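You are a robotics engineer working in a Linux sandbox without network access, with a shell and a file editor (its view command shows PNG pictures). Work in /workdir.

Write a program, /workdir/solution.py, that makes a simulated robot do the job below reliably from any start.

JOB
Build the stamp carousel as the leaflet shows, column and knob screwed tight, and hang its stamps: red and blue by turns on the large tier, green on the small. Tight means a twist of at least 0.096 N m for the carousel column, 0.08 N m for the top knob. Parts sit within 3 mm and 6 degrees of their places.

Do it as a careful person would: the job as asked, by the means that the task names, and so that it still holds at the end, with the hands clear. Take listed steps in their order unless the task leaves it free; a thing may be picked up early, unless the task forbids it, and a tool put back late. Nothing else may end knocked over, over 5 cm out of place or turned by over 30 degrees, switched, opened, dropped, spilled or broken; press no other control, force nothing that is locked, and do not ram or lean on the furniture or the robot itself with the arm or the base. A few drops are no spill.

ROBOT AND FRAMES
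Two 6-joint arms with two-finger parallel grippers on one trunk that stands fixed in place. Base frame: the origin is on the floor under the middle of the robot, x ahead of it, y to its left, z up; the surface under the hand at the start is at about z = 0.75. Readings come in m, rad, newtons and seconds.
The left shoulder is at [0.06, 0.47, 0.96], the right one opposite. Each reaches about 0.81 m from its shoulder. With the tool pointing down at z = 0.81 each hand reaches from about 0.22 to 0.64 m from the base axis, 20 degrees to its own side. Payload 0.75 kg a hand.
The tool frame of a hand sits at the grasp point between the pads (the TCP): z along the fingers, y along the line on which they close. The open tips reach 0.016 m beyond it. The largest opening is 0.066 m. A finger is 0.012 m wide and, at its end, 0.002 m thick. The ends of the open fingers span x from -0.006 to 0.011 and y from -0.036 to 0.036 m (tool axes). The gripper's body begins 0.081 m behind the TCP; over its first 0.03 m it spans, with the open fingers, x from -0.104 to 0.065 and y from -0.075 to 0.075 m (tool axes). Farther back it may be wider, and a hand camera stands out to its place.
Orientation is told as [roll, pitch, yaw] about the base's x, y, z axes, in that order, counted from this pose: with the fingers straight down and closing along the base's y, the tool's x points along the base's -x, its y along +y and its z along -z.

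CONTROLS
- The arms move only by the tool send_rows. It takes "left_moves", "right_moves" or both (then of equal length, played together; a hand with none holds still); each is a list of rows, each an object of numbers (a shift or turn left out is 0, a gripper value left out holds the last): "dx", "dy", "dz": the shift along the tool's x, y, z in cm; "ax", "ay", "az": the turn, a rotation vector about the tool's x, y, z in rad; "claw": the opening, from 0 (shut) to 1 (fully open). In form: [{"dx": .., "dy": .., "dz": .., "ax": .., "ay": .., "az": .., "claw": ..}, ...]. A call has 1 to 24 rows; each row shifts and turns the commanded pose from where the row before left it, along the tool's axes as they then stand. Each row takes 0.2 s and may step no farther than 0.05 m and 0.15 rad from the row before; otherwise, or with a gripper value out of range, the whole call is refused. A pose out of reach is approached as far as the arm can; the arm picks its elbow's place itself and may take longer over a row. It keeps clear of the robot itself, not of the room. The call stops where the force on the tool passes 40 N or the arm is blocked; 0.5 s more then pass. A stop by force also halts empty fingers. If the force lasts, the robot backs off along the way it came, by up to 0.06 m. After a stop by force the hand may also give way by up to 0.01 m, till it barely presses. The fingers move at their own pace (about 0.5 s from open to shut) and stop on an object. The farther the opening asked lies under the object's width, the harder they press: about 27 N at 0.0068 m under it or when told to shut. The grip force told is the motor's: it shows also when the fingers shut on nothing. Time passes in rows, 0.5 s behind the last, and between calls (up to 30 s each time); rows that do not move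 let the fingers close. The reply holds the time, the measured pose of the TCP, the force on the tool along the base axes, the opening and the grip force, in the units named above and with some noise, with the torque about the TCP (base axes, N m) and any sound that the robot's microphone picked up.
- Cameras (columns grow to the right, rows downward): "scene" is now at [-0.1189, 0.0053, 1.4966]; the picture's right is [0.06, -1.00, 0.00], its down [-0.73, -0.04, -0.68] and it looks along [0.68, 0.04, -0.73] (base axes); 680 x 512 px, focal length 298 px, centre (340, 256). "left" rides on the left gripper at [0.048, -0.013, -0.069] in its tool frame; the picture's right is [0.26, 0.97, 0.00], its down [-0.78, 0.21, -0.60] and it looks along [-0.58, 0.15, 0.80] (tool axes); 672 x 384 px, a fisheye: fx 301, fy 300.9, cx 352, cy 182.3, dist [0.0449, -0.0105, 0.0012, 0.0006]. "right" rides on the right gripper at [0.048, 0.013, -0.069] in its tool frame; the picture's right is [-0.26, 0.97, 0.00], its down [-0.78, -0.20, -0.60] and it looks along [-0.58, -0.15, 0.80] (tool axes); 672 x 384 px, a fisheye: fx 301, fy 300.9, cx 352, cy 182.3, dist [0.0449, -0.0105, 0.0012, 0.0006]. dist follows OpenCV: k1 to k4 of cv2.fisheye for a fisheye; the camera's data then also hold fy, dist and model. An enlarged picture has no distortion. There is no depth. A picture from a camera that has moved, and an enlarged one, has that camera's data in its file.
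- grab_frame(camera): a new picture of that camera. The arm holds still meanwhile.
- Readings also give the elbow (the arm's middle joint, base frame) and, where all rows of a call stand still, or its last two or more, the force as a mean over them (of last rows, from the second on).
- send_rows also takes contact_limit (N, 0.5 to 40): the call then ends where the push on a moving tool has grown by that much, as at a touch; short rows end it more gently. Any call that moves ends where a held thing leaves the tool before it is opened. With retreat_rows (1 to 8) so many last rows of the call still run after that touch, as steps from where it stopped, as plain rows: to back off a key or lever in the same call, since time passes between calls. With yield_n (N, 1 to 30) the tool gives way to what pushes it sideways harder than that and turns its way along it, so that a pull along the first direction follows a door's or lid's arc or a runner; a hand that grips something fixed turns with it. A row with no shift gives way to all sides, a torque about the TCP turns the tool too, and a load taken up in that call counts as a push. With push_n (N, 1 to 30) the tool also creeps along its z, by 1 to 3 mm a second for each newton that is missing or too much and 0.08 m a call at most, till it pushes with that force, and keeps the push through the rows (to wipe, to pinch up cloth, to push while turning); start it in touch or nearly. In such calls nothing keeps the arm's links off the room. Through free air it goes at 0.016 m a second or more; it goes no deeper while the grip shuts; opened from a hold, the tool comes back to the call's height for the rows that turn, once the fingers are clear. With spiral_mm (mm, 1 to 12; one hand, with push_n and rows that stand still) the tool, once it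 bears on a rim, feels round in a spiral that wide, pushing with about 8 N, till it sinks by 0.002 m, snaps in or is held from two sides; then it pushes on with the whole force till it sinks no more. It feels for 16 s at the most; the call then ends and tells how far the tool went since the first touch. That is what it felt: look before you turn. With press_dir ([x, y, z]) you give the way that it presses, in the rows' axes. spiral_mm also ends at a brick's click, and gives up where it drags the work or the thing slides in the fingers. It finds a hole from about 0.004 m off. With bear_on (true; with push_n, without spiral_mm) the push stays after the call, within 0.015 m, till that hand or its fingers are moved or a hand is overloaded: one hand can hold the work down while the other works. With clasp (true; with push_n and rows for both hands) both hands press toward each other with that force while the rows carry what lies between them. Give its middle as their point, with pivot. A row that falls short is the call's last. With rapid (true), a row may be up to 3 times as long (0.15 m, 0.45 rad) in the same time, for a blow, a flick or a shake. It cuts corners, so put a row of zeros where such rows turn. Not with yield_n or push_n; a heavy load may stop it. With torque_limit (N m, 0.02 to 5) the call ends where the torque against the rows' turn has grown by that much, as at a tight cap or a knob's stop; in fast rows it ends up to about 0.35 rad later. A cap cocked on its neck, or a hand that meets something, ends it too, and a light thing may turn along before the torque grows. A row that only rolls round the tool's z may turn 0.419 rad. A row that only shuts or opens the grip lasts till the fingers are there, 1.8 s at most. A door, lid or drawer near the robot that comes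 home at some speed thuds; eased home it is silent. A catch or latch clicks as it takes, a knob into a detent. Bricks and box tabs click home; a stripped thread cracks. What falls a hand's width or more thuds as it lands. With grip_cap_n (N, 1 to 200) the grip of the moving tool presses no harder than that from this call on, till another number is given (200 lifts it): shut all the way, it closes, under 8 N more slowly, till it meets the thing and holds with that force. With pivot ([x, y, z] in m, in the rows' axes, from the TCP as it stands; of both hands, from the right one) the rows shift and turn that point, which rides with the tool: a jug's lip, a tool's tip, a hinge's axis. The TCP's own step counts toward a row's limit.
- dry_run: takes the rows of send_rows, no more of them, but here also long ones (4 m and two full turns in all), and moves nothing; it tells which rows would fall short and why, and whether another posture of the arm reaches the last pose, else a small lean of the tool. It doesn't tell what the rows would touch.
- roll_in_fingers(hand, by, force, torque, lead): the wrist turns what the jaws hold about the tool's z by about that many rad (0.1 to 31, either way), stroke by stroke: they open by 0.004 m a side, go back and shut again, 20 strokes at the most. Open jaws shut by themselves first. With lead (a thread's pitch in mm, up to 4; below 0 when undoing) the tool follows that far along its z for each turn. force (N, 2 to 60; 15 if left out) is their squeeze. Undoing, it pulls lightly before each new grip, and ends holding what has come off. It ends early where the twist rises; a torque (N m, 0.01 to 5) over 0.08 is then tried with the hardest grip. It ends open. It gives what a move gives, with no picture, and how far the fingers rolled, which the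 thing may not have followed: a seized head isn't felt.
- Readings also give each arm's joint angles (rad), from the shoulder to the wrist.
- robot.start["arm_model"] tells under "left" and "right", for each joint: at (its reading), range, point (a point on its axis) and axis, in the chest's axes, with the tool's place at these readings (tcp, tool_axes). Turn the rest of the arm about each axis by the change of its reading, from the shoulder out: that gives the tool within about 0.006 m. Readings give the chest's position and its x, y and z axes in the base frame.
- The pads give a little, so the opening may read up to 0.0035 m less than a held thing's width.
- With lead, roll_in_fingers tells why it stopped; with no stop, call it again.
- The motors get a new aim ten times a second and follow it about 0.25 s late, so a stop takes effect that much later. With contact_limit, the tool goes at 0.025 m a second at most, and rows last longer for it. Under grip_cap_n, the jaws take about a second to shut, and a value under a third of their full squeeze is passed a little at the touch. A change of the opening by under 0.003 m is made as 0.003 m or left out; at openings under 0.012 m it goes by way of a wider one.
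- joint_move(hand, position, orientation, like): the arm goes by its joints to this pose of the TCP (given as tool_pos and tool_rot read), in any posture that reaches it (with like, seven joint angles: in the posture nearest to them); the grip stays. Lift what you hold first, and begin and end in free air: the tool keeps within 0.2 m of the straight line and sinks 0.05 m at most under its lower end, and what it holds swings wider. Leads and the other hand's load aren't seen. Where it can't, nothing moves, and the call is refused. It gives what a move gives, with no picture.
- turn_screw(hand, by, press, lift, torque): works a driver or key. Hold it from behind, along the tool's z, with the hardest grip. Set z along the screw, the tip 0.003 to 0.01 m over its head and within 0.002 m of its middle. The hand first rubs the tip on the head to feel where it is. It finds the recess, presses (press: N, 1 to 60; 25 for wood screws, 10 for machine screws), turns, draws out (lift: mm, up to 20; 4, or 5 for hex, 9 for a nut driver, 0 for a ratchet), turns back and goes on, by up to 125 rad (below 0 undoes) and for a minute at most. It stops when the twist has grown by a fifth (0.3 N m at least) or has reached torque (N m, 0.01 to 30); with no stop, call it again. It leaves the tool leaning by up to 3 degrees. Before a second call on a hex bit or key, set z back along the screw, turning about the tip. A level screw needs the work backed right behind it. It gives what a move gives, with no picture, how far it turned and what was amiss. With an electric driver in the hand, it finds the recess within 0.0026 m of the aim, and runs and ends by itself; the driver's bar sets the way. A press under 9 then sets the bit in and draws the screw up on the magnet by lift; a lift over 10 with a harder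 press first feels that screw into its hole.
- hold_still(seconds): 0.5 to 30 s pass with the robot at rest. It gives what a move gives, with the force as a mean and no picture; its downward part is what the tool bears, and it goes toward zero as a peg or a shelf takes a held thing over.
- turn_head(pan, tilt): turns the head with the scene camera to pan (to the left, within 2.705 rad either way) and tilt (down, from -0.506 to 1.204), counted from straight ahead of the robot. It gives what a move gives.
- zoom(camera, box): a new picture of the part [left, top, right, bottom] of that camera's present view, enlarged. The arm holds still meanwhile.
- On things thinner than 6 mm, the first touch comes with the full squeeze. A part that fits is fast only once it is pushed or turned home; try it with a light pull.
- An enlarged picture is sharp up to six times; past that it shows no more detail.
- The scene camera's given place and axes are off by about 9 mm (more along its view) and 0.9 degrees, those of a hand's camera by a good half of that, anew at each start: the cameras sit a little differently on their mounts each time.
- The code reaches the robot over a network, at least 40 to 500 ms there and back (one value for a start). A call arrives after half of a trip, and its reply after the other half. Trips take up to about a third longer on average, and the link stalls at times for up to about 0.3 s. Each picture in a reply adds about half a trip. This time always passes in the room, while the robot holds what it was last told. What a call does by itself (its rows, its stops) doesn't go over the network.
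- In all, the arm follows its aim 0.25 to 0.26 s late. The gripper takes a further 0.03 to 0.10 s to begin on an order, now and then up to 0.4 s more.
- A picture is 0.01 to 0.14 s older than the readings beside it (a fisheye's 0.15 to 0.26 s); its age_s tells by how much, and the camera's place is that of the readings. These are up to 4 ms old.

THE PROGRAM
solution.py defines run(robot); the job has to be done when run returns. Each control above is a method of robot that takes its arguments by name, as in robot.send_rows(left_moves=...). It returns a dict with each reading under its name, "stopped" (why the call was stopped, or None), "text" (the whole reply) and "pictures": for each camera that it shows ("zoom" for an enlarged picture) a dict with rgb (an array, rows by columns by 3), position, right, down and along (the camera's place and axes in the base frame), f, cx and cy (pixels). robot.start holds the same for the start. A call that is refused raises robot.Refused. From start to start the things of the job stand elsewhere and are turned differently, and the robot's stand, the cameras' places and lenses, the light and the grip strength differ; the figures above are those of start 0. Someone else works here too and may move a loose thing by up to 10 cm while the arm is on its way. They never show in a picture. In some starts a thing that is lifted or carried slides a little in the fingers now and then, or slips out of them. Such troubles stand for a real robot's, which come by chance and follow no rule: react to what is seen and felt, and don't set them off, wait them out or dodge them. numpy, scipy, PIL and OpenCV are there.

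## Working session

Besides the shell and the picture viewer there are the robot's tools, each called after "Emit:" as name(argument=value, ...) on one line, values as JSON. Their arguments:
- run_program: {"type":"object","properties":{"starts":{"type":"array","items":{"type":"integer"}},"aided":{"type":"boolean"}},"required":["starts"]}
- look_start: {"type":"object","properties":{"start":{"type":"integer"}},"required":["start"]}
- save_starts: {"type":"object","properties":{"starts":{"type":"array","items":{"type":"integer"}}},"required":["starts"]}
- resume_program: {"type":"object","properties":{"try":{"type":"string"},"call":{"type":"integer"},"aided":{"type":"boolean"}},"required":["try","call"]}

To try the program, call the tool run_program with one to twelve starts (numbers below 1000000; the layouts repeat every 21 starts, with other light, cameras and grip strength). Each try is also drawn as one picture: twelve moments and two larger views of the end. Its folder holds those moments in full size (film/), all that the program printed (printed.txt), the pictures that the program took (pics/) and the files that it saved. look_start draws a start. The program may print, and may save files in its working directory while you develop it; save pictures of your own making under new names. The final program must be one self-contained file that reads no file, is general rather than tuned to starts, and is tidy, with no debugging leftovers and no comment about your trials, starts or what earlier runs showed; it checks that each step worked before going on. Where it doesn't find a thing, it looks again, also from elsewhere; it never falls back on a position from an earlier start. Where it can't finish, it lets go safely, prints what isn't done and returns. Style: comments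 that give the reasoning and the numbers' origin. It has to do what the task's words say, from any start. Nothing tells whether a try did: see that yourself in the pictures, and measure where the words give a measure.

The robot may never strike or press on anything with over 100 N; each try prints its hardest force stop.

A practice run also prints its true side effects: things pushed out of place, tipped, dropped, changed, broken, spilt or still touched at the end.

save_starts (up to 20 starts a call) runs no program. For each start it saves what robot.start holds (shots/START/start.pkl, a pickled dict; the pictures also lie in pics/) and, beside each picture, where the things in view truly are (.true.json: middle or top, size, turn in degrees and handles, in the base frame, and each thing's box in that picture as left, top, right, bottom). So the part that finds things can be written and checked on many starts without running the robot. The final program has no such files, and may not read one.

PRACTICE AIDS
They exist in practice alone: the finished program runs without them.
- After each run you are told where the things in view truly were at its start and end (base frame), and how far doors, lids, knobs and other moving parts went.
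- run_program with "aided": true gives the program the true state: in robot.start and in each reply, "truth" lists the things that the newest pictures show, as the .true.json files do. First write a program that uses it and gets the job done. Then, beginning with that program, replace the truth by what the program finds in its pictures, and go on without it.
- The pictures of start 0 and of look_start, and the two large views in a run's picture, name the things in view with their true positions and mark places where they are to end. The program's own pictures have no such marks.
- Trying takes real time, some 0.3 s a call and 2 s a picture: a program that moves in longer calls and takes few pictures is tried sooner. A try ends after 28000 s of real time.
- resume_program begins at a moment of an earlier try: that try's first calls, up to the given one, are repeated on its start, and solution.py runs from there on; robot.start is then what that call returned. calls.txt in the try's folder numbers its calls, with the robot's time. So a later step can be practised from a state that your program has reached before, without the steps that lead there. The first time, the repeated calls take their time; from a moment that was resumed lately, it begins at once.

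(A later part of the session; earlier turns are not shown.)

```bash
cd /workdir && cat src/p7_bench.py
```

```text
# --------------------------------------------------------------------------------------
# The workplace: where the board and the parts are, and how an arm gets past them.
# --------------------------------------------------------------------------------------
PLATFORM = np.array([(-0.5, -0.7, 0.6), (0.18, 0.7, 0.833)])    # the robot's deck, base frame
RAIL = np.array([(148, -345, 0), (156, 345, 15)]) * MM
PEGS = Rods(np.array([(110, y, 0, 110, y, 12, 3.5) for y in (250, 313)]) * MM)     # on the board
# Kept clear of: the leaflet, which leans back behind the rail, and the things further back.
BACKDROP = np.array([[(175, -260, -12), (900, 260, 70)], [(188, -260, 70), (900, 260, 150)],
                     [(203, -260, 150), (900, 260, 330)], [(190, -900, -12), (900, -260, 45)],
                     [(290, -900, -12), (900, 900, 450)]]) * MM
# The room that the finished carousel takes as it spins.
CAROUSEL = Rods(np.array([(0, 0, 0, 0, 0, 91, 88), (0, 0, 91, 0, 0, 160, 62),
                          (0, 0, 160, 0, 0, 190, 15)]) * MM)
LOOSE = spread(np.eye(3) * 0.015, np.eye(3) * 0.04)
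SPECK = np.array([0.3 * MM] * 3 + [0.7e-3] * 3)     # no fit to the board is truly better than this


class Part:
    def __init__(self, kind, T, score=1.0):
        self.kind, self.pose, self.score = kind, T, score
        # While it is held, its pose in the tool frame: as it was gripped, and as last seen.
        self.grasp = self.hold = None
        self.stamps = {}                        # on a tier, what hangs in which fork
        self.slack = kind.shape in (COLUMN, KNOB)       # whether it has yet to be screwed tight

    @property
    def middle(self):
        return apply(self.pose, self.kind.middle)

    @property
    def upright(self):
        return self.pose[2, 2] > 0.9

    @property
    def solid(self):
        return self.kind.shape.solid.at(self.pose)


class Spot(Part):
    """A part as imagined somewhere, at a time when the carousel is finished."""


class Bench:
    def __init__(self, robot):
        self.robot = robot
        self.arms = [Arm(robot, "left"), Arm(robot, "right")]
        self.loose, self.stack = [], []         # the parts that lie about, and those on the base
        self.base = np.eye(4)                   # the robot's base frame in the world
        self.stand = np.eye(4)                  # the pose of the carousel's base
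        self.unseen = -1                        # the height up to which unknown things may stand
        self.lens = robot.start["pictures"]["scene"]

    @property
    def fitted(self):
        return self.stack + [stamp for part in self.stack for stamp in part.stamps.values()]

    # ---- the scene camera

    def scene(self, points=None):
        """A view from the scene camera; given points, enlarged to the box round them."""
        if points is None:
            reply = self.robot.grab_frame(camera="scene")
        else:
            whole = View(self.lens, self.base @ told_camera(self.lens))
            pixels = whole.pixels(points)
            half = np.clip(np.ptp(pixels, axis=0) / 2, 40, whole.size / 2)
            middle = np.clip((pixels.min(0) + pixels.max(0)) / 2, half, whole.size - half)
            reply = self.robot.zoom(camera="scene", box=np.r_[middle - half, middle + half].tolist())
        picture, = reply["pictures"].values()
        view = View(picture, self.base @ told_camera(picture))
        note("look", arm="scene", camera=view.camera)  # dev
        return view

    def mask_deck(self, view, margin):
        deck = box_points(PLATFORM[0] * [0, 1, 0] + [0, 0, 0.82], PLATFORM[1] + margin * EX, 2)
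        view.cover(apply(self.base, deck)[None], 1)

    def overview(self, margin):
        """Three enlarged pictures that cover the searched squares and a standing column."""
        views = [self.scene(box_points((-0.16, y - 0.19, -0.012), (0.19, y + 0.19, top), 1))
                 for y, top in ((0.28, 0.1), (-0.04, 0.07), (-0.37, 0.06))]
        for view in views:
            self.mask_deck(view, margin)
        return views

    def find_board(self):
        """Takes the board's frame for the world's."""
        view = self.scene()
        self.mask_deck(view, 0.02)
        guess = pose(t=(0.42, 0.05, 0.762))     # the table's 0.75 and the board's thickness
        twists = grid((SHIFT_X, 0.008, 24), (SHIFT_Y, 0.008, 40), (TURN_Z, 0.04, 6))
        support = np.concatenate([scan(BOARD, guess, view, some, 0.008)
                                  for some in np.array_split(twists, 12)])
        fit = max((align(BOARD, moved(guess, twists[k]), [view], LOOSE, 0.02)
                   for k in peaks(support, twists[:, :2], 0.03, 5)), key=merit)
        self.base = inv(fit.pose)
        fit = align(BOARD, np.eye(4), self.overview(0.02), LOOSE, 0.008)
        note("board", score=fit.score, base=inv(fit.pose) @ self.base)  # dev
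        if fit.score < 0.7:
            raise Trouble("the board with the base isn't to be seen")
        self.base = inv(fit.pose) @ self.base
        for arm in self.arms:
            arm.model.base = self.base

    # ---- keeping clear

    def obstacles(self, *but):
        stands = [(*arm.chain.shoulder[:2], 0.8, *arm.chain.shoulder[:2], 1.0, 0.075)
                  for arm in self.arms]
        parts = [part.solid for part in self.loose + self.fitted if part not in but]
        if any(isinstance(part, Spot) for part in but):
            parts.append(CAROUSEL.at(self.stand))
        return Rods.join([BASE.solid.at(self.stand), PEGS, Rods(stands).at(self.base)] + parts)

    def room(self, points, obstacles):
        """How far each point is from the things that stand up from the board and the table."""
        gaps = [box_distance(points, box) for box in (RAIL, *BACKDROP)]
        gaps.append(points[..., 2] - self.unseen)
        gaps.append(box_distance(apply(inv(self.base), points), PLATFORM))
        gaps.append(obstacles.near(points, 0.06).distance(points))
        return np.min(gaps, axis=0)

    @staticmethod
    def height(points):
        """How far each point is from the board and the table."""
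        return np.minimum(box_distance(points, BOARD_BOX), points[..., 2] - BOARD_BOX[0, 2])

    def clearance(self, arm, q, gap, obstacles, load=Rods([])):
        """For each set of angles, the least room round the arm and its load (tool frame). Over the
        board and the table, whose height is well known, 2 mm count as much as 10 mm elsewhere."""
        tools, joints = arm.model.tool(q), arm.model.joints(q)
        own = np.vstack([HAND, finger_points(gap), *load.corners(6), *load.spines(4)])
        links = np.hstack([np.linspace(joints[:, 0], joints[:, 1], 8, axis=1),
                           apply(tools, np.array([(0, 0, -0.17)]))])
        # A thin rod would pass between these points, so its own are tried against the solids.
        thin = Rods(obstacles.rows[(obstacles.radius < 5 * MM) & (obstacles.length > 0.05)])
        rod = np.vstack([*thin.spines(12), thin.rows[:, 3:6] + 10 * MM * thin.axis])
        least = []
        for T, link in zip(tools, links):
            points, local = apply(T, own), apply(inv(T), rod)
            body = np.r_[box_distance(local[:, None], HAND_BOXES.swapaxes(0, 1)).ravel(),
                         load.distance(local), 1]
            least.append(min(self.room(points, obstacles).min(), 5 * self.height(points).min(),
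                             self.room(link, obstacles).min() - 0.035, body.min() - 2 * MM))
        return np.array(least)

    def travel(self, arm, goal, obstacles, gap=None, load=Rods([]), margin=0.012):
        """To a pose in free air: up, across and down; the way across may bow to either side. A
        load goes as low as there is room, so that it has not far to fall if it slips out. An
        empty hand stays over the height of a stamp, in case one has been moved."""
        start = arm.tool
        width = arm.gap if gap is None else max(gap, arm.gap)

        def room(path):
            return self.clearance(arm, path, width, obstacles, load).min()

        ends = [room(arm.model.angles(T)[None]) for T in (start, goal)]
        aside = unit(np.cross(goal[:3, 3] - start[:3, 3], EZ))
        lowest = max(min(start[2, 3], goal[2, 3]), -1 if len(load.rows) else STAMP.height + 0.025)
        for wanted in (margin, margin / 3):
            least = np.minimum(ends, wanted) - 2 * MM
            for level in lowest + np.arange(0, 0.3, 0.02):
                up, down = (self.raised(arm, T, level) for T in (start, goal))
                if room(up) < least[0] or room(down) < least[1]:
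                    break
                middle = (up[-1] + down[-1]) / 2
                share = np.linspace(0, 1, int(np.abs(up[-1] - down[-1]).max() / 0.025) + 6)[:, None]
                for bow in (0, 0.05, -0.05, 0.11, -0.11):
                    bulge = arm.model.angles(shifted(arm.model.tool(middle), bow * aside)) - middle
                    across = up[-1] + share * (down[-1] - up[-1]) + 4 * share * (1 - share) * bulge
                    if arm.model.ease(across).min() > min(0, arm.model.ease(up[-1])) - 0.01 and (
                            room(across) > np.clip(room(across[[0, -1]]) - MM, 0, wanted - 2 * MM)):
                        arm.follow(*[(path, FAST) for path in (up, across, down[::-1])
                                     if np.ptp(path, axis=0).any()], gap=gap)
                        return arm.trim()
        raise Trouble(f"the {arm.name} arm finds no way")

    def withdraw(self, arm):
        """Draws the open hand straight away from what it has held, till it has room."""
        start, obstacles = arm.tool, self.obstacles()
        x, _, z = start[:3, :3].T
        best = -np.inf, None
        for way in (EZ, -z, unit(EZ - z), unit(x * [1, 1, 0]), unit(-x * [1, 1, 0])):
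            path = arm.line(start, shifted(start, 0.14 * way))
            path = path[np.minimum.accumulate(np.r_[True, arm.model.ease(path[1:]) > 0])]
            rooms = self.clearance(arm, path, arm.gap, obstacles)
            last = np.minimum(rooms, 0.014).argmax()
            worth = min(rooms[last], 0.014) + 5 * (rooms[:last + 1].min() - rooms[0]) - 1e-4 * last
            best = max(best, (worth, path[:last + 1]), key=lambda found: found[0])
        if len(best[1]) > 1:
            arm.follow((best[1], 2 * SLOW))

    @staticmethod
    def raised(arm, T, level):
        """The angles along a rise from T to a level, as far as the arm reaches."""
        if level <= T[2, 3]:
            return arm.model.angles(T)[None]
        path = arm.line(T, shifted(T, (level - T[2, 3]) * EZ))
        good = np.r_[True, arm.model.ease(path[1:]) > 0]
        return path[np.minimum.accumulate(good)]

    @staticmethod
    def parking(arm):
        """Beside the arm's own shoulder, out of the scene camera's way (base frame)."""
        return pose(tool_axes(arm.side * 0.5, 0), arm.chain.shoulder + (0.17, arm.side * 0.17, 0.12))

    def park(self, arm):
        self.travel(arm, self.base @ self.parking(arm), self.obstacles(), margin=0.025)

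    # ---- calibrating an arm

    def viewpoints(self, arm, count):
        """Poses well clear of everything from which the hand camera sees the mat between the
        fingers, as unlike one another in their joint angles as can be."""
        shoulder = apply(self.base, arm.chain.shoulder)
        places = [np.array([x, arm.side * y, z]) for x in (-0.13, -0.06, 0.01)
                  for y in (-0.06, 0.03, 0.12, 0.21, 0.3) for z in (0.15, 0.21, 0.27)]
        poses = np.array([pose(tool_axes(bearing(place - shoulder) + yaw, lean), place)
                          for place in places for yaw in (-1.3, -0.65, 0, 0.65, 1.3)
                          for lean in (-0.15, 0.2, 0.55)])
        q = arm.model.angles(poses)
        q = q[arm.model.ease(q) > 0.12]
        view = View(arm.lens, arm.model.mount())
        arm.mask_fingers(view, np.eye(4))
        mat = box_points((-0.075, -0.075, 0), (0.075, 0.075, 0), 0.03)
        q = q[view.frames(view.pixels(apply(inv(arm.model.tool(q)), mat))).mean(1) > 0.7]
        q = q[self.clearance(arm, q, OPEN, self.obstacles()) > 0.05]
        chosen = [arm.model.tool(q)[:, 2, 3].argmax()]
        while len(chosen) < count:
            chosen.append(norm((q[:, None] - q[chosen]) * [2, 2, 2, 1, 1, 1]).min(1).argmax())
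        return q[chosen]

    @staticmethod
    def sight_fingers(arm, view):
        """Measures where the fingertips are before the hand camera."""
        fingers = finger_shape(arm.gap)
        freedom = spread(np.eye(3) * 6 * MM)
        twists = grid(*[(way, 2 * MM, 6) for way in (SHIFT_X, SHIFT_Y, SHIFT_Z)])
        support = scan(fingers, arm.tool, view, twists, 2 * MM)
        fit = max((align(fingers, moved(arm.tool, twists[k]), [view], freedom, 2 * MM)
                   for k in peaks(support, twists, 4 * MM, 4)), key=merit)
        show("fingers", view, fingers, fit)  # dev
        if fit.score > 0.6:
            arm.model.tips_seen.append(apply(inv(view.camera) @ fit.pose, ArmModel.TIPS))
        return fit.pose

    def sight_board(self, arm):
        """Measures the hand camera's pose by the board's edges and refits the arm's model."""
        view = arm.look()
        arm.mask_fingers(view, self.sight_fingers(arm, view))
        starts = [np.zeros(6)]
        if len(arm.model.sightings) < 4:        # until then it may be off by 7 degrees
            twists = grid(*[(way, 0.016, 8) for way in (TURN_X, TURN_Y, TURN_Z)])
            support = scan(BOARD, np.eye(4), view, twists, 0.016 * norm(view.eye), view.eye)
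            starts += list(twists[peaks(support, twists, 0.035, 4)])
        fit = max((align(BOARD, moved(np.eye(4), twist, view.eye), [view], LOOSE,
                         0.05 * norm(view.eye), view.eye) for twist in starts),
                  key=lambda fit: fit.score * np.sqrt(fit.seen))
        show("board", view, BOARD, fit)  # dev
        if fit.score > 0.6 and arm.model.tips_seen:
            doubt = LOOSE @ inv(fit.information) @ LOOSE.T + np.diag(SPECK ** 2)
            arm.model.sightings.append((arm.q, inv(fit.pose) @ view.camera,
                                        inv(np.linalg.cholesky(doubt))))
            return arm.model.fit()
        return np.zeros(0)

    def calibrate(self, arm):
        agreeing = 0
        for q in self.viewpoints(arm, 16):
            if self.clearance(arm, q[None], OPEN, self.obstacles())[0] > 0.03:
                self.travel(arm, arm.model.tool(q), self.obstacles(), margin=0.04)
                misses = self.sight_board(arm)
                agreeing = max(agreeing, (misses < 2.5).sum())
                note("calibration", arm=arm.name, misses=misses, errors=arm.model.errors)  # dev
            if agreeing >= 9:
                arm.calibrated = True
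                return
        raise Trouble(f"the {arm.name} hand camera doesn't make out the board")
```

```bash
cd /workdir && cat src/p8_handling.py
```

```text
# --------------------------------------------------------------------------------------
# Handling. A part is held across its axis; the tool's lean against that axis is chosen so that
# it suits both where the part is and where it is going.
# --------------------------------------------------------------------------------------
PAD = np.array([1.5, 0, 11]) * MM       # between the pads, 5 mm behind the fingertips
SPIN = np.pi / 12
SPINS = pose(turn(np.arange(24)[:, None] * EZ * SPIN))
LEANS = np.radians([0, 10, 20, 30, 36, 42, 50, 60, 72, -10, -20, -35, -50, -60, 90, -90])
WIDE, LOOSE_GRIP = 14 * MM, 10 * MM     # what the fingers open by, to take a part and to leave it
Plan = namedtuple("Plan", "cost part arm lean hold")
NO_PLAN = Plan(np.inf, None, None, None, None)


def hold_with(lean, grip):
    """The pose in the tool frame of a part that is gripped with this lean at this height."""
    return pose(tool_axes(0, lean).T, PAD) @ pose(t=-grip * EZ)


def lifted(T, *heights):
    return shifted(T, np.array(heights)[:, None] * EZ)


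def nearest_spin(T, goal):
    """The pose with goal's origin and axis that takes the least turning from T."""
    return pose(turn(swing(T[:3, 2], goal[:3, 2])) @ T[:3, :3], goal[:3, 3])


def cheapest(plans):
    return min([NO_PLAN, *plans], key=lambda plan: plan.cost)


class Hands(Bench):
    def __init__(self, robot):
        super().__init__(robot)
        self.busy = None                        # the arm that is out; the other one is parked
        self.tried = []                         # the plans begun since the last success
        self.lost_at = np.zeros(3)              # where a part that is missing was last

    def use(self, arm):
        if self.busy not in (None, arm):
            self.park(self.busy)
        self.busy = arm

    # ---- planning

    @staticmethod
    def strain(arm, runs):
        """For runs of tool poses, a cost that grows toward the ends of the arm's reach and with
        the turning of its wrist; infinite where the fingers don't close level."""
        q = arm.model.angles(runs)
        ease = arm.model.ease(q).min(-1)
        cost = 0.1 / (np.abs(ease) + 0.03) + 0.1 * (q[:, 0, 3] ** 2 + 0.5 * q[:, 0, 5] ** 2)
        smooth = np.abs(np.diff(q, axis=1)).max((1, 2), initial=0) < 1
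        return np.where((ease > 0.03) & smooth & (np.abs(runs[:, 0, 2, 1]) < 0.1), cost, np.inf)

    def best_run(self, arm, runs, gap, obstacles):
        """The cost and the index of the best of some runs of tool poses."""
        strains = self.strain(arm, runs)
        best = np.inf, 0
        for k in np.argsort(strains):
            if strains[k] + 0.25 >= best[0]:
                break
            room = self.clearance(arm, arm.model.angles(runs[k]), gap, obstacles).min()
            if room > 2 * MM:
                best = min(best, (strains[k] + 4 * MM / min(room, 0.015), k))
        return best

    def approach(self, arm, part, hold, *but):
        """The cost of gripping a resting part in this hold, and the tool's poses from the grip
        up to where the fingertips are over the part."""
        kind, poses = part.kind, part.pose @ SPINS
        if kind.twin_ends and not part.upright:
            poses = np.vstack([poses, poses @ pose(turn(np.pi * EX), 2 * kind.middle)])
        tools = poses @ inv(hold)
        tips = apply(tools, finger_corners(kind.width)[:, 0].reshape(-1, 3))[..., 2].min(1)
        rise = np.clip(ground(part.middle) + 2 * MM - tips, 0, 4 * MM)
        over = part.solid.corners()[..., 2].max() + 0.014 - tips
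        runs = shifted(tools[:, None], np.linspace(rise, over, 3, axis=1)[..., None] * EZ)
        cost, k = self.best_run(arm, runs, kind.width + WIDE, self.obstacles(part, *but))
        return cost, runs[k]

    def way_in(self, kind, arm, hold):
        """The cost of bringing a part to its place in this hold, and the tool's poses for it."""
        raise NotImplementedError

    def suits(self, kind):
        """What each arm and lean costs at the place of a kind's next part."""
        return lru_cache(None)(lambda arm, lean: self.way_in(kind, arm, hold_with(lean, kind.grip))[0])

    def plan(self, part, suits, *but):
        """The best arm and hold for a part. One that has just gone wrong costs more."""
        kind, best = part.kind, NO_PLAN
        for lean in sorted(LEANS, key=lambda lean: abs(lean - kind.lean)):
            hold = hold_with(lean, kind.grip)
            for arm in self.arms:
                cost = 2 * (lean - kind.lean) ** 2 + 0.5 * self.tried.count((kind, arm, lean))
                cost += suits(arm, lean) if cost < best.cost else np.inf
                cost += self.approach(arm, part, hold, *but)[0] if cost < best.cost else np.inf
                best = cheapest([best, Plan(cost, part, arm, lean, hold)])
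        return best

    def free_spots(self, part):
        """The part, imagined at places on the board that have room for it: standing, and lying
        in eight ways at the roomiest three."""
        spots = np.array([(x, y, 0) for x in range(-95, 111, 20) for y in range(-310, 311, 20)]) * MM
        obstacles = Rods.join([self.obstacles(part), CAROUSEL.at(self.stand)])
        room = np.min([self.room(spots + z * EZ, obstacles) for z in (0.005, 0.04, 0.07)], axis=0)
        room = np.minimum(room - part.kind.shape.radius - 0.012, 0.04)
        spots = spots[peaks(room * (1 - norm(spots - part.middle)), spots, 0.06, 18)]
        return ([Spot(part.kind, pose(t=spot)) for spot in spots],
                [Spot(part.kind, pose(t=spot) @ spin @ rest)
                 for rest in part.kind.rests[1:] for spot in spots[:3] for spin in SPINS[::3]])

    def relocate(self, part, limit=np.inf):
        """Sets a part down where the way on from there costs least, and less than the limit. If it
        lies so that it can't be stood up, it is laid round. Tells whether there was such a place."""
        kind, suits = part.kind, self.suits(part.kind)
        for spots in self.free_spots(part)[:1 if part.upright else 2]:
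            costs = [self.plan(there, suits, part).cost for there in spots]
            for k in np.argsort(costs)[:np.less(costs, limit).sum()]:
                def placing(arm, lean, there=spots[k]):
                    return self.approach(arm, there, hold_with(lean, kind.grip), part)[0]

                plan = self.plan(part, placing)
                if plan.cost < np.inf:
                    note("say", text=f"relocating {kind.name} to {(spots[k].middle * 1e3).round()} with {plan.arm.name} lean {plan.lean:.2f} cost {plan.cost:.1f} later {costs[k]:.1f}")  # dev
                    self.pick(plan)
                    self.set_down(plan.arm, part, [spots[k], *spots])
                    return True
        return False

    def prepare(self, kind):
        """A plan for taking the handiest part of a kind to its place. If there is none, such a part
        is first put elsewhere, or else one that is in its way."""
        for _ in range(4):
            parts, suits = [part for part in self.loose if part.kind is kind], self.suits(kind)
            if not parts:
                raise Trouble(f"no {kind.name} is to be found")
            plan = cheapest(self.plan(part, suits) for part in parts)
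            note("plan", name=kind.name, cost=plan.cost, arm=plan.arm and plan.arm.name, hold=plan.hold)  # dev
            if plan.cost < np.inf:
                return plan
            near = sorted(self.loose, key=lambda other: other.solid.distance(parts[0].middle))
            if not any(self.relocate(part) for part in parts + near[1:3]):
                break
        raise Trouble(f"neither hand gets at the {kind.name}")

    def make_room(self):
        """Moves the small parts that the tiers would put out of easy reach."""
        for part in [part for part in self.loose if part.upright and part.kind.shape.radius < 0.02]:
            suits = self.suits(part.kind)
            now = self.plan(part, suits).cost
            later = self.plan(Spot(part.kind, part.pose), suits, part).cost
            if later > now + 1.5:
                self.relocate(part, later - 1)

    # ---- looking from close by

    def screened(self, view, *but):
        """The view, with the known parts but these as things that hide others."""
        parts = [part for part in self.loose + self.fitted if part not in but]
        view.screens = Rods.join([part.kind.shape.core.at(part.pose) for part in parts])
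        return view

    @staticmethod
    def close_up(arm):
        view = arm.look()
        view.fingers = Fingers(arm.tool, arm.gap)
        return view

    def lose(self, part, why):
        """Strikes a part off, so that it is looked for anew."""
        for parts in (self.loose, self.stack):
            if part in parts:
                parts.remove(part)
        self.lost_at = part.middle
        raise Trouble(f"the {part.kind.name} {why}")

    def find_resting(self, part, view):
        """Refits a part that is about where it was."""
        shape = part.kind.shape
        turns = [0.1 * EZ] if shape.period or not part.upright else []
        fit = locate(shape, part.pose, self.screened(view, part),
                     spread([4 * MM * EX, 4 * MM * EY, 0.3 * MM * EZ], turns), part.middle)
        show("resting " + part.kind.name, view, shape, fit)  # dev
        note("resting", name=part.kind.name, was=part.pose, now=fit.pose, score=fit.score, seen=fit.seen)  # dev
        if fit.score < SEEN or fit.seen < 0.2 or not part.kind.colours(view, fit.pose):
            self.lose(part, "isn't where it was")
        part.pose = fit.pose

    def find_held(self, arm, part, view, fresh=False):
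        """Measures how a part sits in the fingers. One picture hardly tells its distance, so the
        fit leans on what is likely: freshly gripped, it is at the height where it stood; later it
        can only have slid down or swung about the pads. A free fit has to do clearly better."""
        kind, tool = part.kind, arm.tool
        T, pad, y = tool @ part.grasp, apply(tool, PAD), tool[:3, 1]
        axis, across = T[:3, 2], np.cross(y, T[:3, 2])
        self.screened(view, part)

        def fit(start, aside, along, tilt, swinging):
            turns = [tilt * across, swinging * y] + [0.05 * axis] * (kind.shape.period > 0)
            return locate(kind.shape, start, view,
                          spread([aside * MM * across, 0.5 * MM * y, along * MM * axis], turns), pad)

        likely = fit(T, 1, 0.4, 0.01, 0.03) if fresh else fit(T, 0.2, 2, 0.004, 0.03)
        slides = np.arange(0, max(kind.shape.height - apply(inv(T), pad)[2], 0) + 4 * MM, 12 * MM)
        starts = [shifted(T, -slide * axis) for slide in slides]
        if likely.score < 0.65:                 # it may have swung down, even till it hangs plumb
            plumb = swing(axis, unit(EZ - y[2] * y))
            starts += [moved(T, np.r_[0, 0, 0, share * plumb], pad)
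                       for share in np.linspace(0, 1, int(norm(plumb) / 0.25) + 1)[1:]]
        free = max((fit(start, 1.5, 3, 0.03, 0.08) for start in starts), key=merit)
        best = free if merit(free) > merit(likely) + 0.08 else likely
        show("held " + kind.name, view, kind.shape, best)  # dev
        note("held", name=kind.name + " SLID" * (best is free), was=part.hold, now=inv(tool) @ best.pose, score=best.score, seen=best.seen, other=free.score)  # dev
        if best.score < SEEN or arm.gap < 3 * MM:
            raise Trouble(f"the {kind.name} isn't to be seen in the fingers")
        part.hold, part.pose = inv(tool) @ best.pose, best.pose
        if fresh or best is free:
            part.grasp = part.hold

    # ---- picking and carrying

    def pick(self, plan):
        arm, part, kind = plan.arm, plan.part, plan.part.kind
        self.use(arm)
        self.tried.append((kind, arm, plan.lean))
        run = self.approach(arm, part, plan.hold)[1]
        self.travel(arm, run[-1], self.obstacles(), gap=kind.width + WIDE)
        before = part.pose
        self.find_resting(part, self.close_up(arm))
        if part.upright:
            run = shifted(run, part.pose[:3, 3] - before[:3, 3])
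        else:
            run = part.pose @ inv(before) @ run
            if (run[0] @ plan.hold)[:3, 2] @ part.pose[:3, 2] < 0:
                part.pose = part.pose @ pose(turn(np.pi * EX), 2 * kind.middle)
        arm.move(run[-1], run[0])
        arm.settle(run[0])
        self.clasp(arm, part, kind.width)
        part.hold = inv(arm.tool) @ part.pose
        part.hold[1, 3] -= apply(part.hold, kind.grip * EZ)[1]
        part.grasp = part.hold
        note("gripped", name=kind.name, gap=arm.gap, miss=arm.miss(run[0]), hold=part.hold)  # dev
        arm.move(shifted(arm.tool, 0.02 * EZ))
        self.find_held(arm, part, self.close_up(arm), fresh=True)

    def clasp(self, arm, part, width):
        """Shuts the fingers on a part where it is that wide. The pads give by up to 3.5 mm."""
        arm.grip(0)
        if not -5 * MM < arm.gap - width < 3 * MM:
            note("say", text=f"missed with gap {arm.gap * 1e3:.1f}")  # dev
            arm.grip(width + WIDE)
            self.lose(part, "wasn't between the fingers")

    def carry(self, arm, part, tool):
        self.travel(arm, tool, self.obstacles(part), load=part.kind.shape.solid.at(part.hold))
        part.pose = arm.tool @ part.hold

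    @staticmethod
    def let_go(arm, part):
        arm.grip(part.kind.width + LOOSE_GRIP)
        part.pose, part.hold = arm.tool @ part.hold, None

    def set_down(self, arm, part, spots):
        """Puts a held part at the first of these spots that its hold allows."""
        hold = hold_with(np.arctan2(-part.hold[0, 2], -part.hold[2, 2]), part.kind.grip)
        for there in spots:
            cost, run = self.approach(arm, there, hold, part)
            if cost < np.inf:
                break
        else:
            raise Trouble(f"the {part.kind.name} can't be put down")
        axes = nearest_spin(run[0] @ part.hold, run[0] @ hold)[:3, :3]
        goal = pose(axes, there.middle - axes @ part.kind.middle)
        self.carry(arm, part, shifted(goal, 0.025 * EZ) @ inv(part.hold))
        self.find_held(arm, part, self.close_up(arm))
        goal = nearest_spin(part.pose, goal)
        arm.move(goal @ inv(part.hold))
        self.let_go(arm, part)
        part.pose = goal
        self.withdraw(arm)
```

```bash
cd /workdir && cat src/p9_job.py
```

```text
# --------------------------------------------------------------------------------------
# The carousel's stack. Heights are over the board, from the parts' own sizes.
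# --------------------------------------------------------------------------------------
BOSS, STUD_TIP = 27 * MM, 35 * MM
SHOULDER, ROD_TIP = BOSS + 140.6 * MM, BOSS + COLUMN.height
# The leaflet's steps 2 to 8: each part, the tip that it goes over, and the height of its foot.
Step = namedtuple("Step", "kind tip seat")
STACK = [Step(KINDS["column"], STUD_TIP, BOSS),
         *[Step(KINDS[name], ROD_TIP, seat * MM) for name, seat in (
             ("bush", 60), ("large tier", 70), ("sleeve", 89), ("small tier", 139), ("bush", 156))],
         Step(KINDS["knob"], ROD_TIP, SHOULDER)]
HOVER = 22 * MM         # a part comes in this high over a tip, in case it has slid on the way
ENTRY = 3 * MM          # a part goes this far over a threaded tip before the thread catches
PITCH = {COLUMN: 1.25 * MM, KNOB: 1.0 * MM}     # M8 and M6, by the threads' thickness


class Builder(Hands):
    def on_axis(self, *heights):
        return lifted(self.stand, *heights)

    def stack_up(self, part, height):
        """Takes a loose part to be on the stand now."""
        self.loose.remove(part)
        self.stack.append(part)
        part.pose = nearest_spin(part.pose, self.on_axis(height)[0])

    def move_stand(self, T):
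        T = pose(t=T[:3, 3] * [1, 1, 0])
        for part in self.fitted:
            part.pose = T @ inv(self.stand) @ part.pose
        self.stand = T

    def fit_stand(self, view, doubt, *screens):
        """Fits the base's place, known to within about doubt, by the round pieces on it."""
        rounds, screens = [BASE], list(screens)
        for part in self.fitted:
            for piece in part.kind.shape.pieces:
                if isinstance(piece, Lathe) and part in self.stack:
                    rounds.append(Placed(piece, inv(self.stand) @ part.pose))
                else:
                    screens.append(piece.solid.at(part.pose))
        view.screens = Rods.join(screens)
        fit = locate(Shape(*rounds), self.stand, view,
                     spread([doubt * EX, doubt * EY, 0.5 * MM * EZ]), self.stand[:3, 3])
        show("stack", view, Shape(*rounds), fit)  # dev
        note("stack", now=fit.pose, score=fit.score, seen=fit.seen)  # dev
        return fit

    def sight_stand(self, view, *screens):
        """The base is loose and creeps over the mat, so it is found anew in each close-up. In the
        same picture as a held part, the camera's own error drops out. A held tier hides it."""
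        fit = self.fit_stand(view, 2.5 * MM, *screens)
        if fit.seen > 0.12:
            if fit.score < SEEN:
                raise Trouble("the carousel isn't as it was")
            self.move_stand(fit.pose)

    def sight_seat(self, part, view):
        """Whether a part is where it belongs on the stand. That also tells how it is turned."""
        shape = part.kind.shape
        fit = locate(shape, part.pose, self.screened(view, part),
                     spread([0.5 * MM * EX, 0.5 * MM * EY, 2 * MM * EZ],
                            [shape.period / 4.5 * EZ] * (shape.period > 0)), part.middle)
        show("seated " + part.kind.name, view, shape, fit)  # dev
        note("resting", name=part.kind.name, was=part.pose, now=fit.pose, score=fit.score, seen=fit.seen)  # dev
        seated = fit.score > SEEN and norm((fit.pose - part.pose)[:3, 3]) < 4 * MM
        if seated:
            part.pose = nearest_spin(fit.pose, part.pose)
        return seated

    def check_seat(self, arm, part):
        view = self.close_up(arm)
        self.sight_stand(view)
        if not self.sight_seat(part, view):
            self.lose(part, "isn't on its seat")

    # ---- putting a part over the stud or the rod

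    def descents(self, hold, step, last):
        """Runs of tool poses, one for each way of facing the stand, from hovering to a height."""
        return self.on_axis(*np.linspace(step.tip + HOVER, last, 4)) @ SPINS[:, None] @ inv(hold)

    def way_in(self, kind, arm, hold):
        step = next(step for step in STACK[len(self.stack):] if step.kind is kind)
        own = [part for part in self.loose if part.kind is kind]
        if kind.shape in PITCH:
            return self.stroke(arm, hold, step, self.obstacles(*own))
        # A ring is let go 2 mm early, for the fingertips stand out below a bush.
        runs = self.descents(hold, step, step.seat + 2 * MM)
        cost, k = self.best_run(arm, runs, kind.width + LOOSE_GRIP,
                                self.obstacles(*self.stack[1:][-1:], *own))
        return cost, runs[k]

    def line_up(self, arm, part, tip, start, aside=np.zeros(3)):
        """Brings a held part 4 mm over a tip, by way of the tool pose start; tells the tool's pose."""
        self.carry(arm, part, start)
        for height in (10 * MM, 4 * MM):
            view = self.close_up(arm)
            self.find_held(arm, part, view)
            self.sight_stand(view, part.solid)
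            tool = nearest_spin(part.pose, shifted(self.stand, (tip + height) * EZ + aside)) @ inv(part.hold)
            arm.move(tool)
            arm.trim()
        arm.settle(tool, aside=0.7 * MM)
        return tool

    @staticmethod
    def sink(arm, tool, depth):
        """Lowers the tool from a pose by 4 mm at a time, and tells whether it got down. Where it
        stays behind, the ring has caught on a rim. It then bears on it with a few newtons, and is
        drawn to and fro across the middle, each time another way and farther, till it drops."""
        for drop in np.linspace(0, depth, int(depth / (4 * MM)) + 2)[1:]:
            T = shifted(tool, -drop * EZ)
            arm.move(T)
            for n, reach in enumerate(np.array([1.5, 2.5, 3.5, 4.5, 0]) * MM):
                note("sink", drop=drop, miss=arm.miss(T), radius=reach)  # dev
                if arm.miss(T)[2] > -2.5 * MM:
                    break
                if not reach:
                    return False
                star = [shifted(T, side * reach * heading(a + n / 2))
                        for a in np.arange(3) * 2 * np.pi / 3 for side in (1, -1)]
                arm.follow((arm.model.angles(np.array([T, *star, T])), SLOW / 5))
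        return True

    def thread(self, step):
        """Puts a bush, a tier or the sleeve over the rod and lowers it to its seat."""
        plan = self.prepare(step.kind)
        arm, part = plan.arm, plan.part
        self.pick(plan)
        top = self.line_up(arm, part, step.tip, self.way_in(step.kind, arm, plan.hold)[1][0])
        foot = (top @ part.hold)[2, 3]
        if not self.sink(arm, top, foot - SHOULDER + 8 * MM):
            arm.move(shifted(top, HOVER * EZ))
            raise Trouble(f"the {step.kind.name} doesn't go over the rod")
        arm.move(shifted(top, (step.seat + 2 * MM - foot) * EZ))
        where(arm, part, "lowered")  # dev
        self.let_go(arm, part)
        self.stack_up(part, step.seat)
        self.withdraw(arm)
        self.check_seat(arm, part)

    # ---- screwing

    def stroke(self, arm, hold, step, obstacles):
        """The longest clockwise turn about the stand, up to half a turn, that an arm can make
        with this hold: its cost, the tool's poses down to where it begins, and its angle."""
        runs = self.descents(hold, step, step.seat)
        strains = self.strain(arm, runs)
        q = arm.model.angles(runs[:, -1])
        for k in np.flatnonzero(strains < np.inf):
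            if self.clearance(arm, q[k, None], step.kind.width + LOOSE_GRIP, obstacles)[0] < 2 * MM:
                strains[k] = np.inf
        best = np.inf, None, 0
        for first in np.flatnonzero(strains < np.inf):
            for steps in range(1, 13):
                k = first - steps
                if strains[k] == np.inf or np.abs(q[k] - q[k + 1]).max() > 0.7:
                    break
                cost = 3 / (steps * SPIN) + strains[np.arange(k, first + 1)].max()
                best = min(best, (cost, runs[first], steps * SPIN), key=lambda found: found[0])
        return best

    def sweep(self, arm, start, first, last, pace=FAST):
        """Turns the tool clockwise about the stand between two angles from the pose start, and
        tells the torque about the stand that the arm then reads against that turn."""
        angles = np.linspace(first, last, int(abs(last - first) / 0.05) + 2)
        poses = np.array([moved(start, -angle * TURN_Z, self.stand[:3, 3]) for angle in angles])
        reply = arm.follow((arm.model.angles(poses), pace), keep_pushing=last > first)
        lever = arm.tool[:3, 3] - self.stand[:3, 3]
        return (reply[arm.name + "_ft_torque"] + np.cross(lever, reply[arm.name + "_force"]))[2]

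    def catch_thread(self, step):
        """Presses the column or the knob on its thread and gives it the first turn. It has caught
        if it then holds the hand back from rising by 5 mm. The tip's chamfer guides it from about
        1.3 mm off, so further tries are that far aside, and then twice that."""
        plan = self.prepare(step.kind)
        arm, part = plan.arm, plan.part
        self.pick(plan)
        _, run, angle = self.way_in(step.kind, arm, plan.hold)
        for n, aside in enumerate(np.array([0, 0, 1, 1, 1, 1, 2, 2, 2]) * 1.3 * MM):
            top = self.line_up(arm, part, step.tip, run[0], aside * heading(2.4 * n))
            down = shifted(top, (step.tip - ENTRY - 1.5 * MM - (top @ part.hold)[2, 3]) * EZ)
            arm.move(down, pace=SLOW / 3)
            self.sweep(arm, down, 0, min(angle, np.pi / 2))
            where(arm, part, "first stroke")  # dev
            down = arm.tool
            arm.move(shifted(down, 5 * MM * EZ))
            where(arm, part, "pulled")  # dev
            if arm.miss(down)[2] > -2.5 * MM:
                arm.move(down)
                self.let_go(arm, part)
                self.stack_up(part, step.tip - ENTRY)
                return self.check_seat(arm, part)
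            arm.move(shifted(down, HOVER * EZ))
        raise Trouble(f"the {step.kind.name} doesn't catch on its thread")

    def turn_down(self, part, step):
        """Screws a part down stroke by stroke. The fingers slip on the column's rod at 0.04 N m, too
        little to be felt, so its turns are counted. On the knob they slip at about 0.19 N m; it is
        tight when two strokes in a row end with 0.1 N m more than the arm's own friction."""
        kind, obstacles = step.kind, self.obstacles(part)
        holds = [hold_with(lean, kind.grip) for lean in LEANS if 0 <= lean < 1]
        (cost, run, angle), arm, hold = min(
            ((self.stroke(arm, hold, step, obstacles), arm, hold) for arm in self.arms for hold in holds),
            key=lambda found: found[0][0] + 0.3 * (found[1] is not self.busy))
        if cost == np.inf:
            raise Trouble(f"neither hand can turn the {kind.name}")
        note("say", text=f"turning {kind.name} with {arm.name} lean {np.arctan2(-hold[0, 2], -hold[2, 2]):.2f} angle {angle:.2f} cost {cost:.2f}")  # dev
        self.use(arm)
        arm.grip(min(kind.width + 0.03, OPEN))
        self.travel(arm, run[0], self.obstacles(), gap=min(kind.width + 0.03, OPEN))

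        def swing_back():
            self.sight_stand(self.close_up(arm))
            start = nearest_spin(run[-1] @ hold, part.pose) @ inv(hold)
            self.sweep(arm, start, angle, 0)
            return start

        self.sight_stand(self.close_up(arm))
        start = nearest_spin(run[-1] @ hold, part.pose) @ inv(hold)
        arm.move(start)
        idle, torques = [], []
        for _ in range(3 if kind.shape is KNOB else 0):
            idle.append(self.sweep(arm, start, 0, angle))
            start = swing_back()
        lead = PITCH[kind.shape] * angle / (2 * np.pi)
        strokes = (step.tip - ENTRY - step.seat) / lead * (1.6 if kind.shape is KNOB else 1)
        for n in range(int(strokes) + 1):
            start = swing_back() if n else start
            arm.settle(start)
            self.clasp(arm, part, kind.width)
            torques.append(self.sweep(arm, start, 0, angle))
            note("say", text=f"stroke {n * angle:.1f} torque {torques[-1]:.2f} idle {np.round(idle, 2)} gap {arm.gap * 1e3:.1f} miss {(arm.miss(moved(start, -angle * TURN_Z, self.stand[:3, 3])) * 1e3).round(1)} {arm.reply['text'].split('heard')[1:]}")  # dev
            arm.grip(kind.width + LOOSE_GRIP)
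            part.pose[2, 3] = max(part.pose[2, 3] - lead, step.seat)
            if idle and n and min(torques[-2:]) > np.mean(idle) + 0.1:
                part.slack = False
                break
        part.pose[2, 3] = step.seat
        self.check_seat(arm, part)
        self.withdraw(arm)

    def tighten(self, column):
        """Tightens the column by its hexagon, the tool leaning so far that the hand stays clear of
        the rod. It goes by small turns, each of which adds about 0.04 N m, till two in a row read
        0.17 N m more than the arm's own friction; such a reading is off by 0.06 N m at the most."""
        ticks, gap = np.arange(10) * 0.065, 0.038
        for _ in range(8):
            grips = [column.pose @ spin @ inv(hold_with(lean, 22 * MM))
                     for spin in SPINS[2::4] for lean in (0.74, 0.88)]
            runs = np.array([[T @ pose(t=-0.04 * EZ)]
                             + [moved(T, -angle * TURN_Z, self.stand[:3, 3]) for angle in ticks[::3]]
                             for T in grips])
            for arm in sorted(self.arms, key=lambda arm: arm is not self.busy):
                cost, k = self.best_run(arm, runs, gap, self.obstacles())
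                if cost < np.inf:
                    break
            else:
                raise Trouble("neither hand gets at the column's hexagon")
            self.use(arm)
            self.travel(arm, runs[k, 0], self.obstacles(), gap=gap)
            before = column.pose
            self.check_seat(arm, column)
            turned = wrap(bearing(column.pose[:3, 0]) - bearing(before[:3, 0]), COLUMN.period)
            start = moved(runs[k, 1], np.r_[(column.pose - before)[:3, 3], turned * EZ], before[:3, 3])
            arm.move(start)
            arm.trim()
            idle = [self.sweep(arm, start, a, b, SLOW) for a, b in zip(ticks[::3], ticks[3::3])]
            self.sweep(arm, start, ticks[-1], 0)
            arm.settle(start)
            self.clasp(arm, column, 23 * MM)
            twists = []
            for a, b in zip(ticks, ticks[1:]):
                twists.append(self.sweep(arm, start, a, b, SLOW) - np.mean(idle))
                if len(twists) > 1 and min(twists[-2:]) > 0.17:
                    column.slack = False
                    break
            note("say", text=f"hex gap {arm.gap * 1e3:.1f} idle {np.round(idle, 2)} twists {np.round(twists, 2)}")  # dev
            arm.grip(gap)
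            arm.move(arm.tool @ pose(t=-0.04 * EZ))
            self.check_seat(arm, column)
            if not column.slack:
                return

    def build(self):
        """Does the next of the leaflet's steps 2 to 8, or finishes the last."""
        if self.stack and self.stack[-1].slack:
            part = self.stack[-1]
            self.turn_down(part, STACK[len(self.stack) - 1])
            if part.kind.shape is COLUMN:
                self.tighten(part)
            if part.slack:
                raise Trouble(f"the {part.kind.name} doesn't come tight")
        else:
            step = STACK[len(self.stack)]
            if step.kind.shape in (COLUMN, LARGE_TIER):
                self.make_room()
            (self.catch_thread if step.kind.shape in PITCH else self.thread)(step)
        peek(self, 0.02, 0.19, 0.07)  # dev
```

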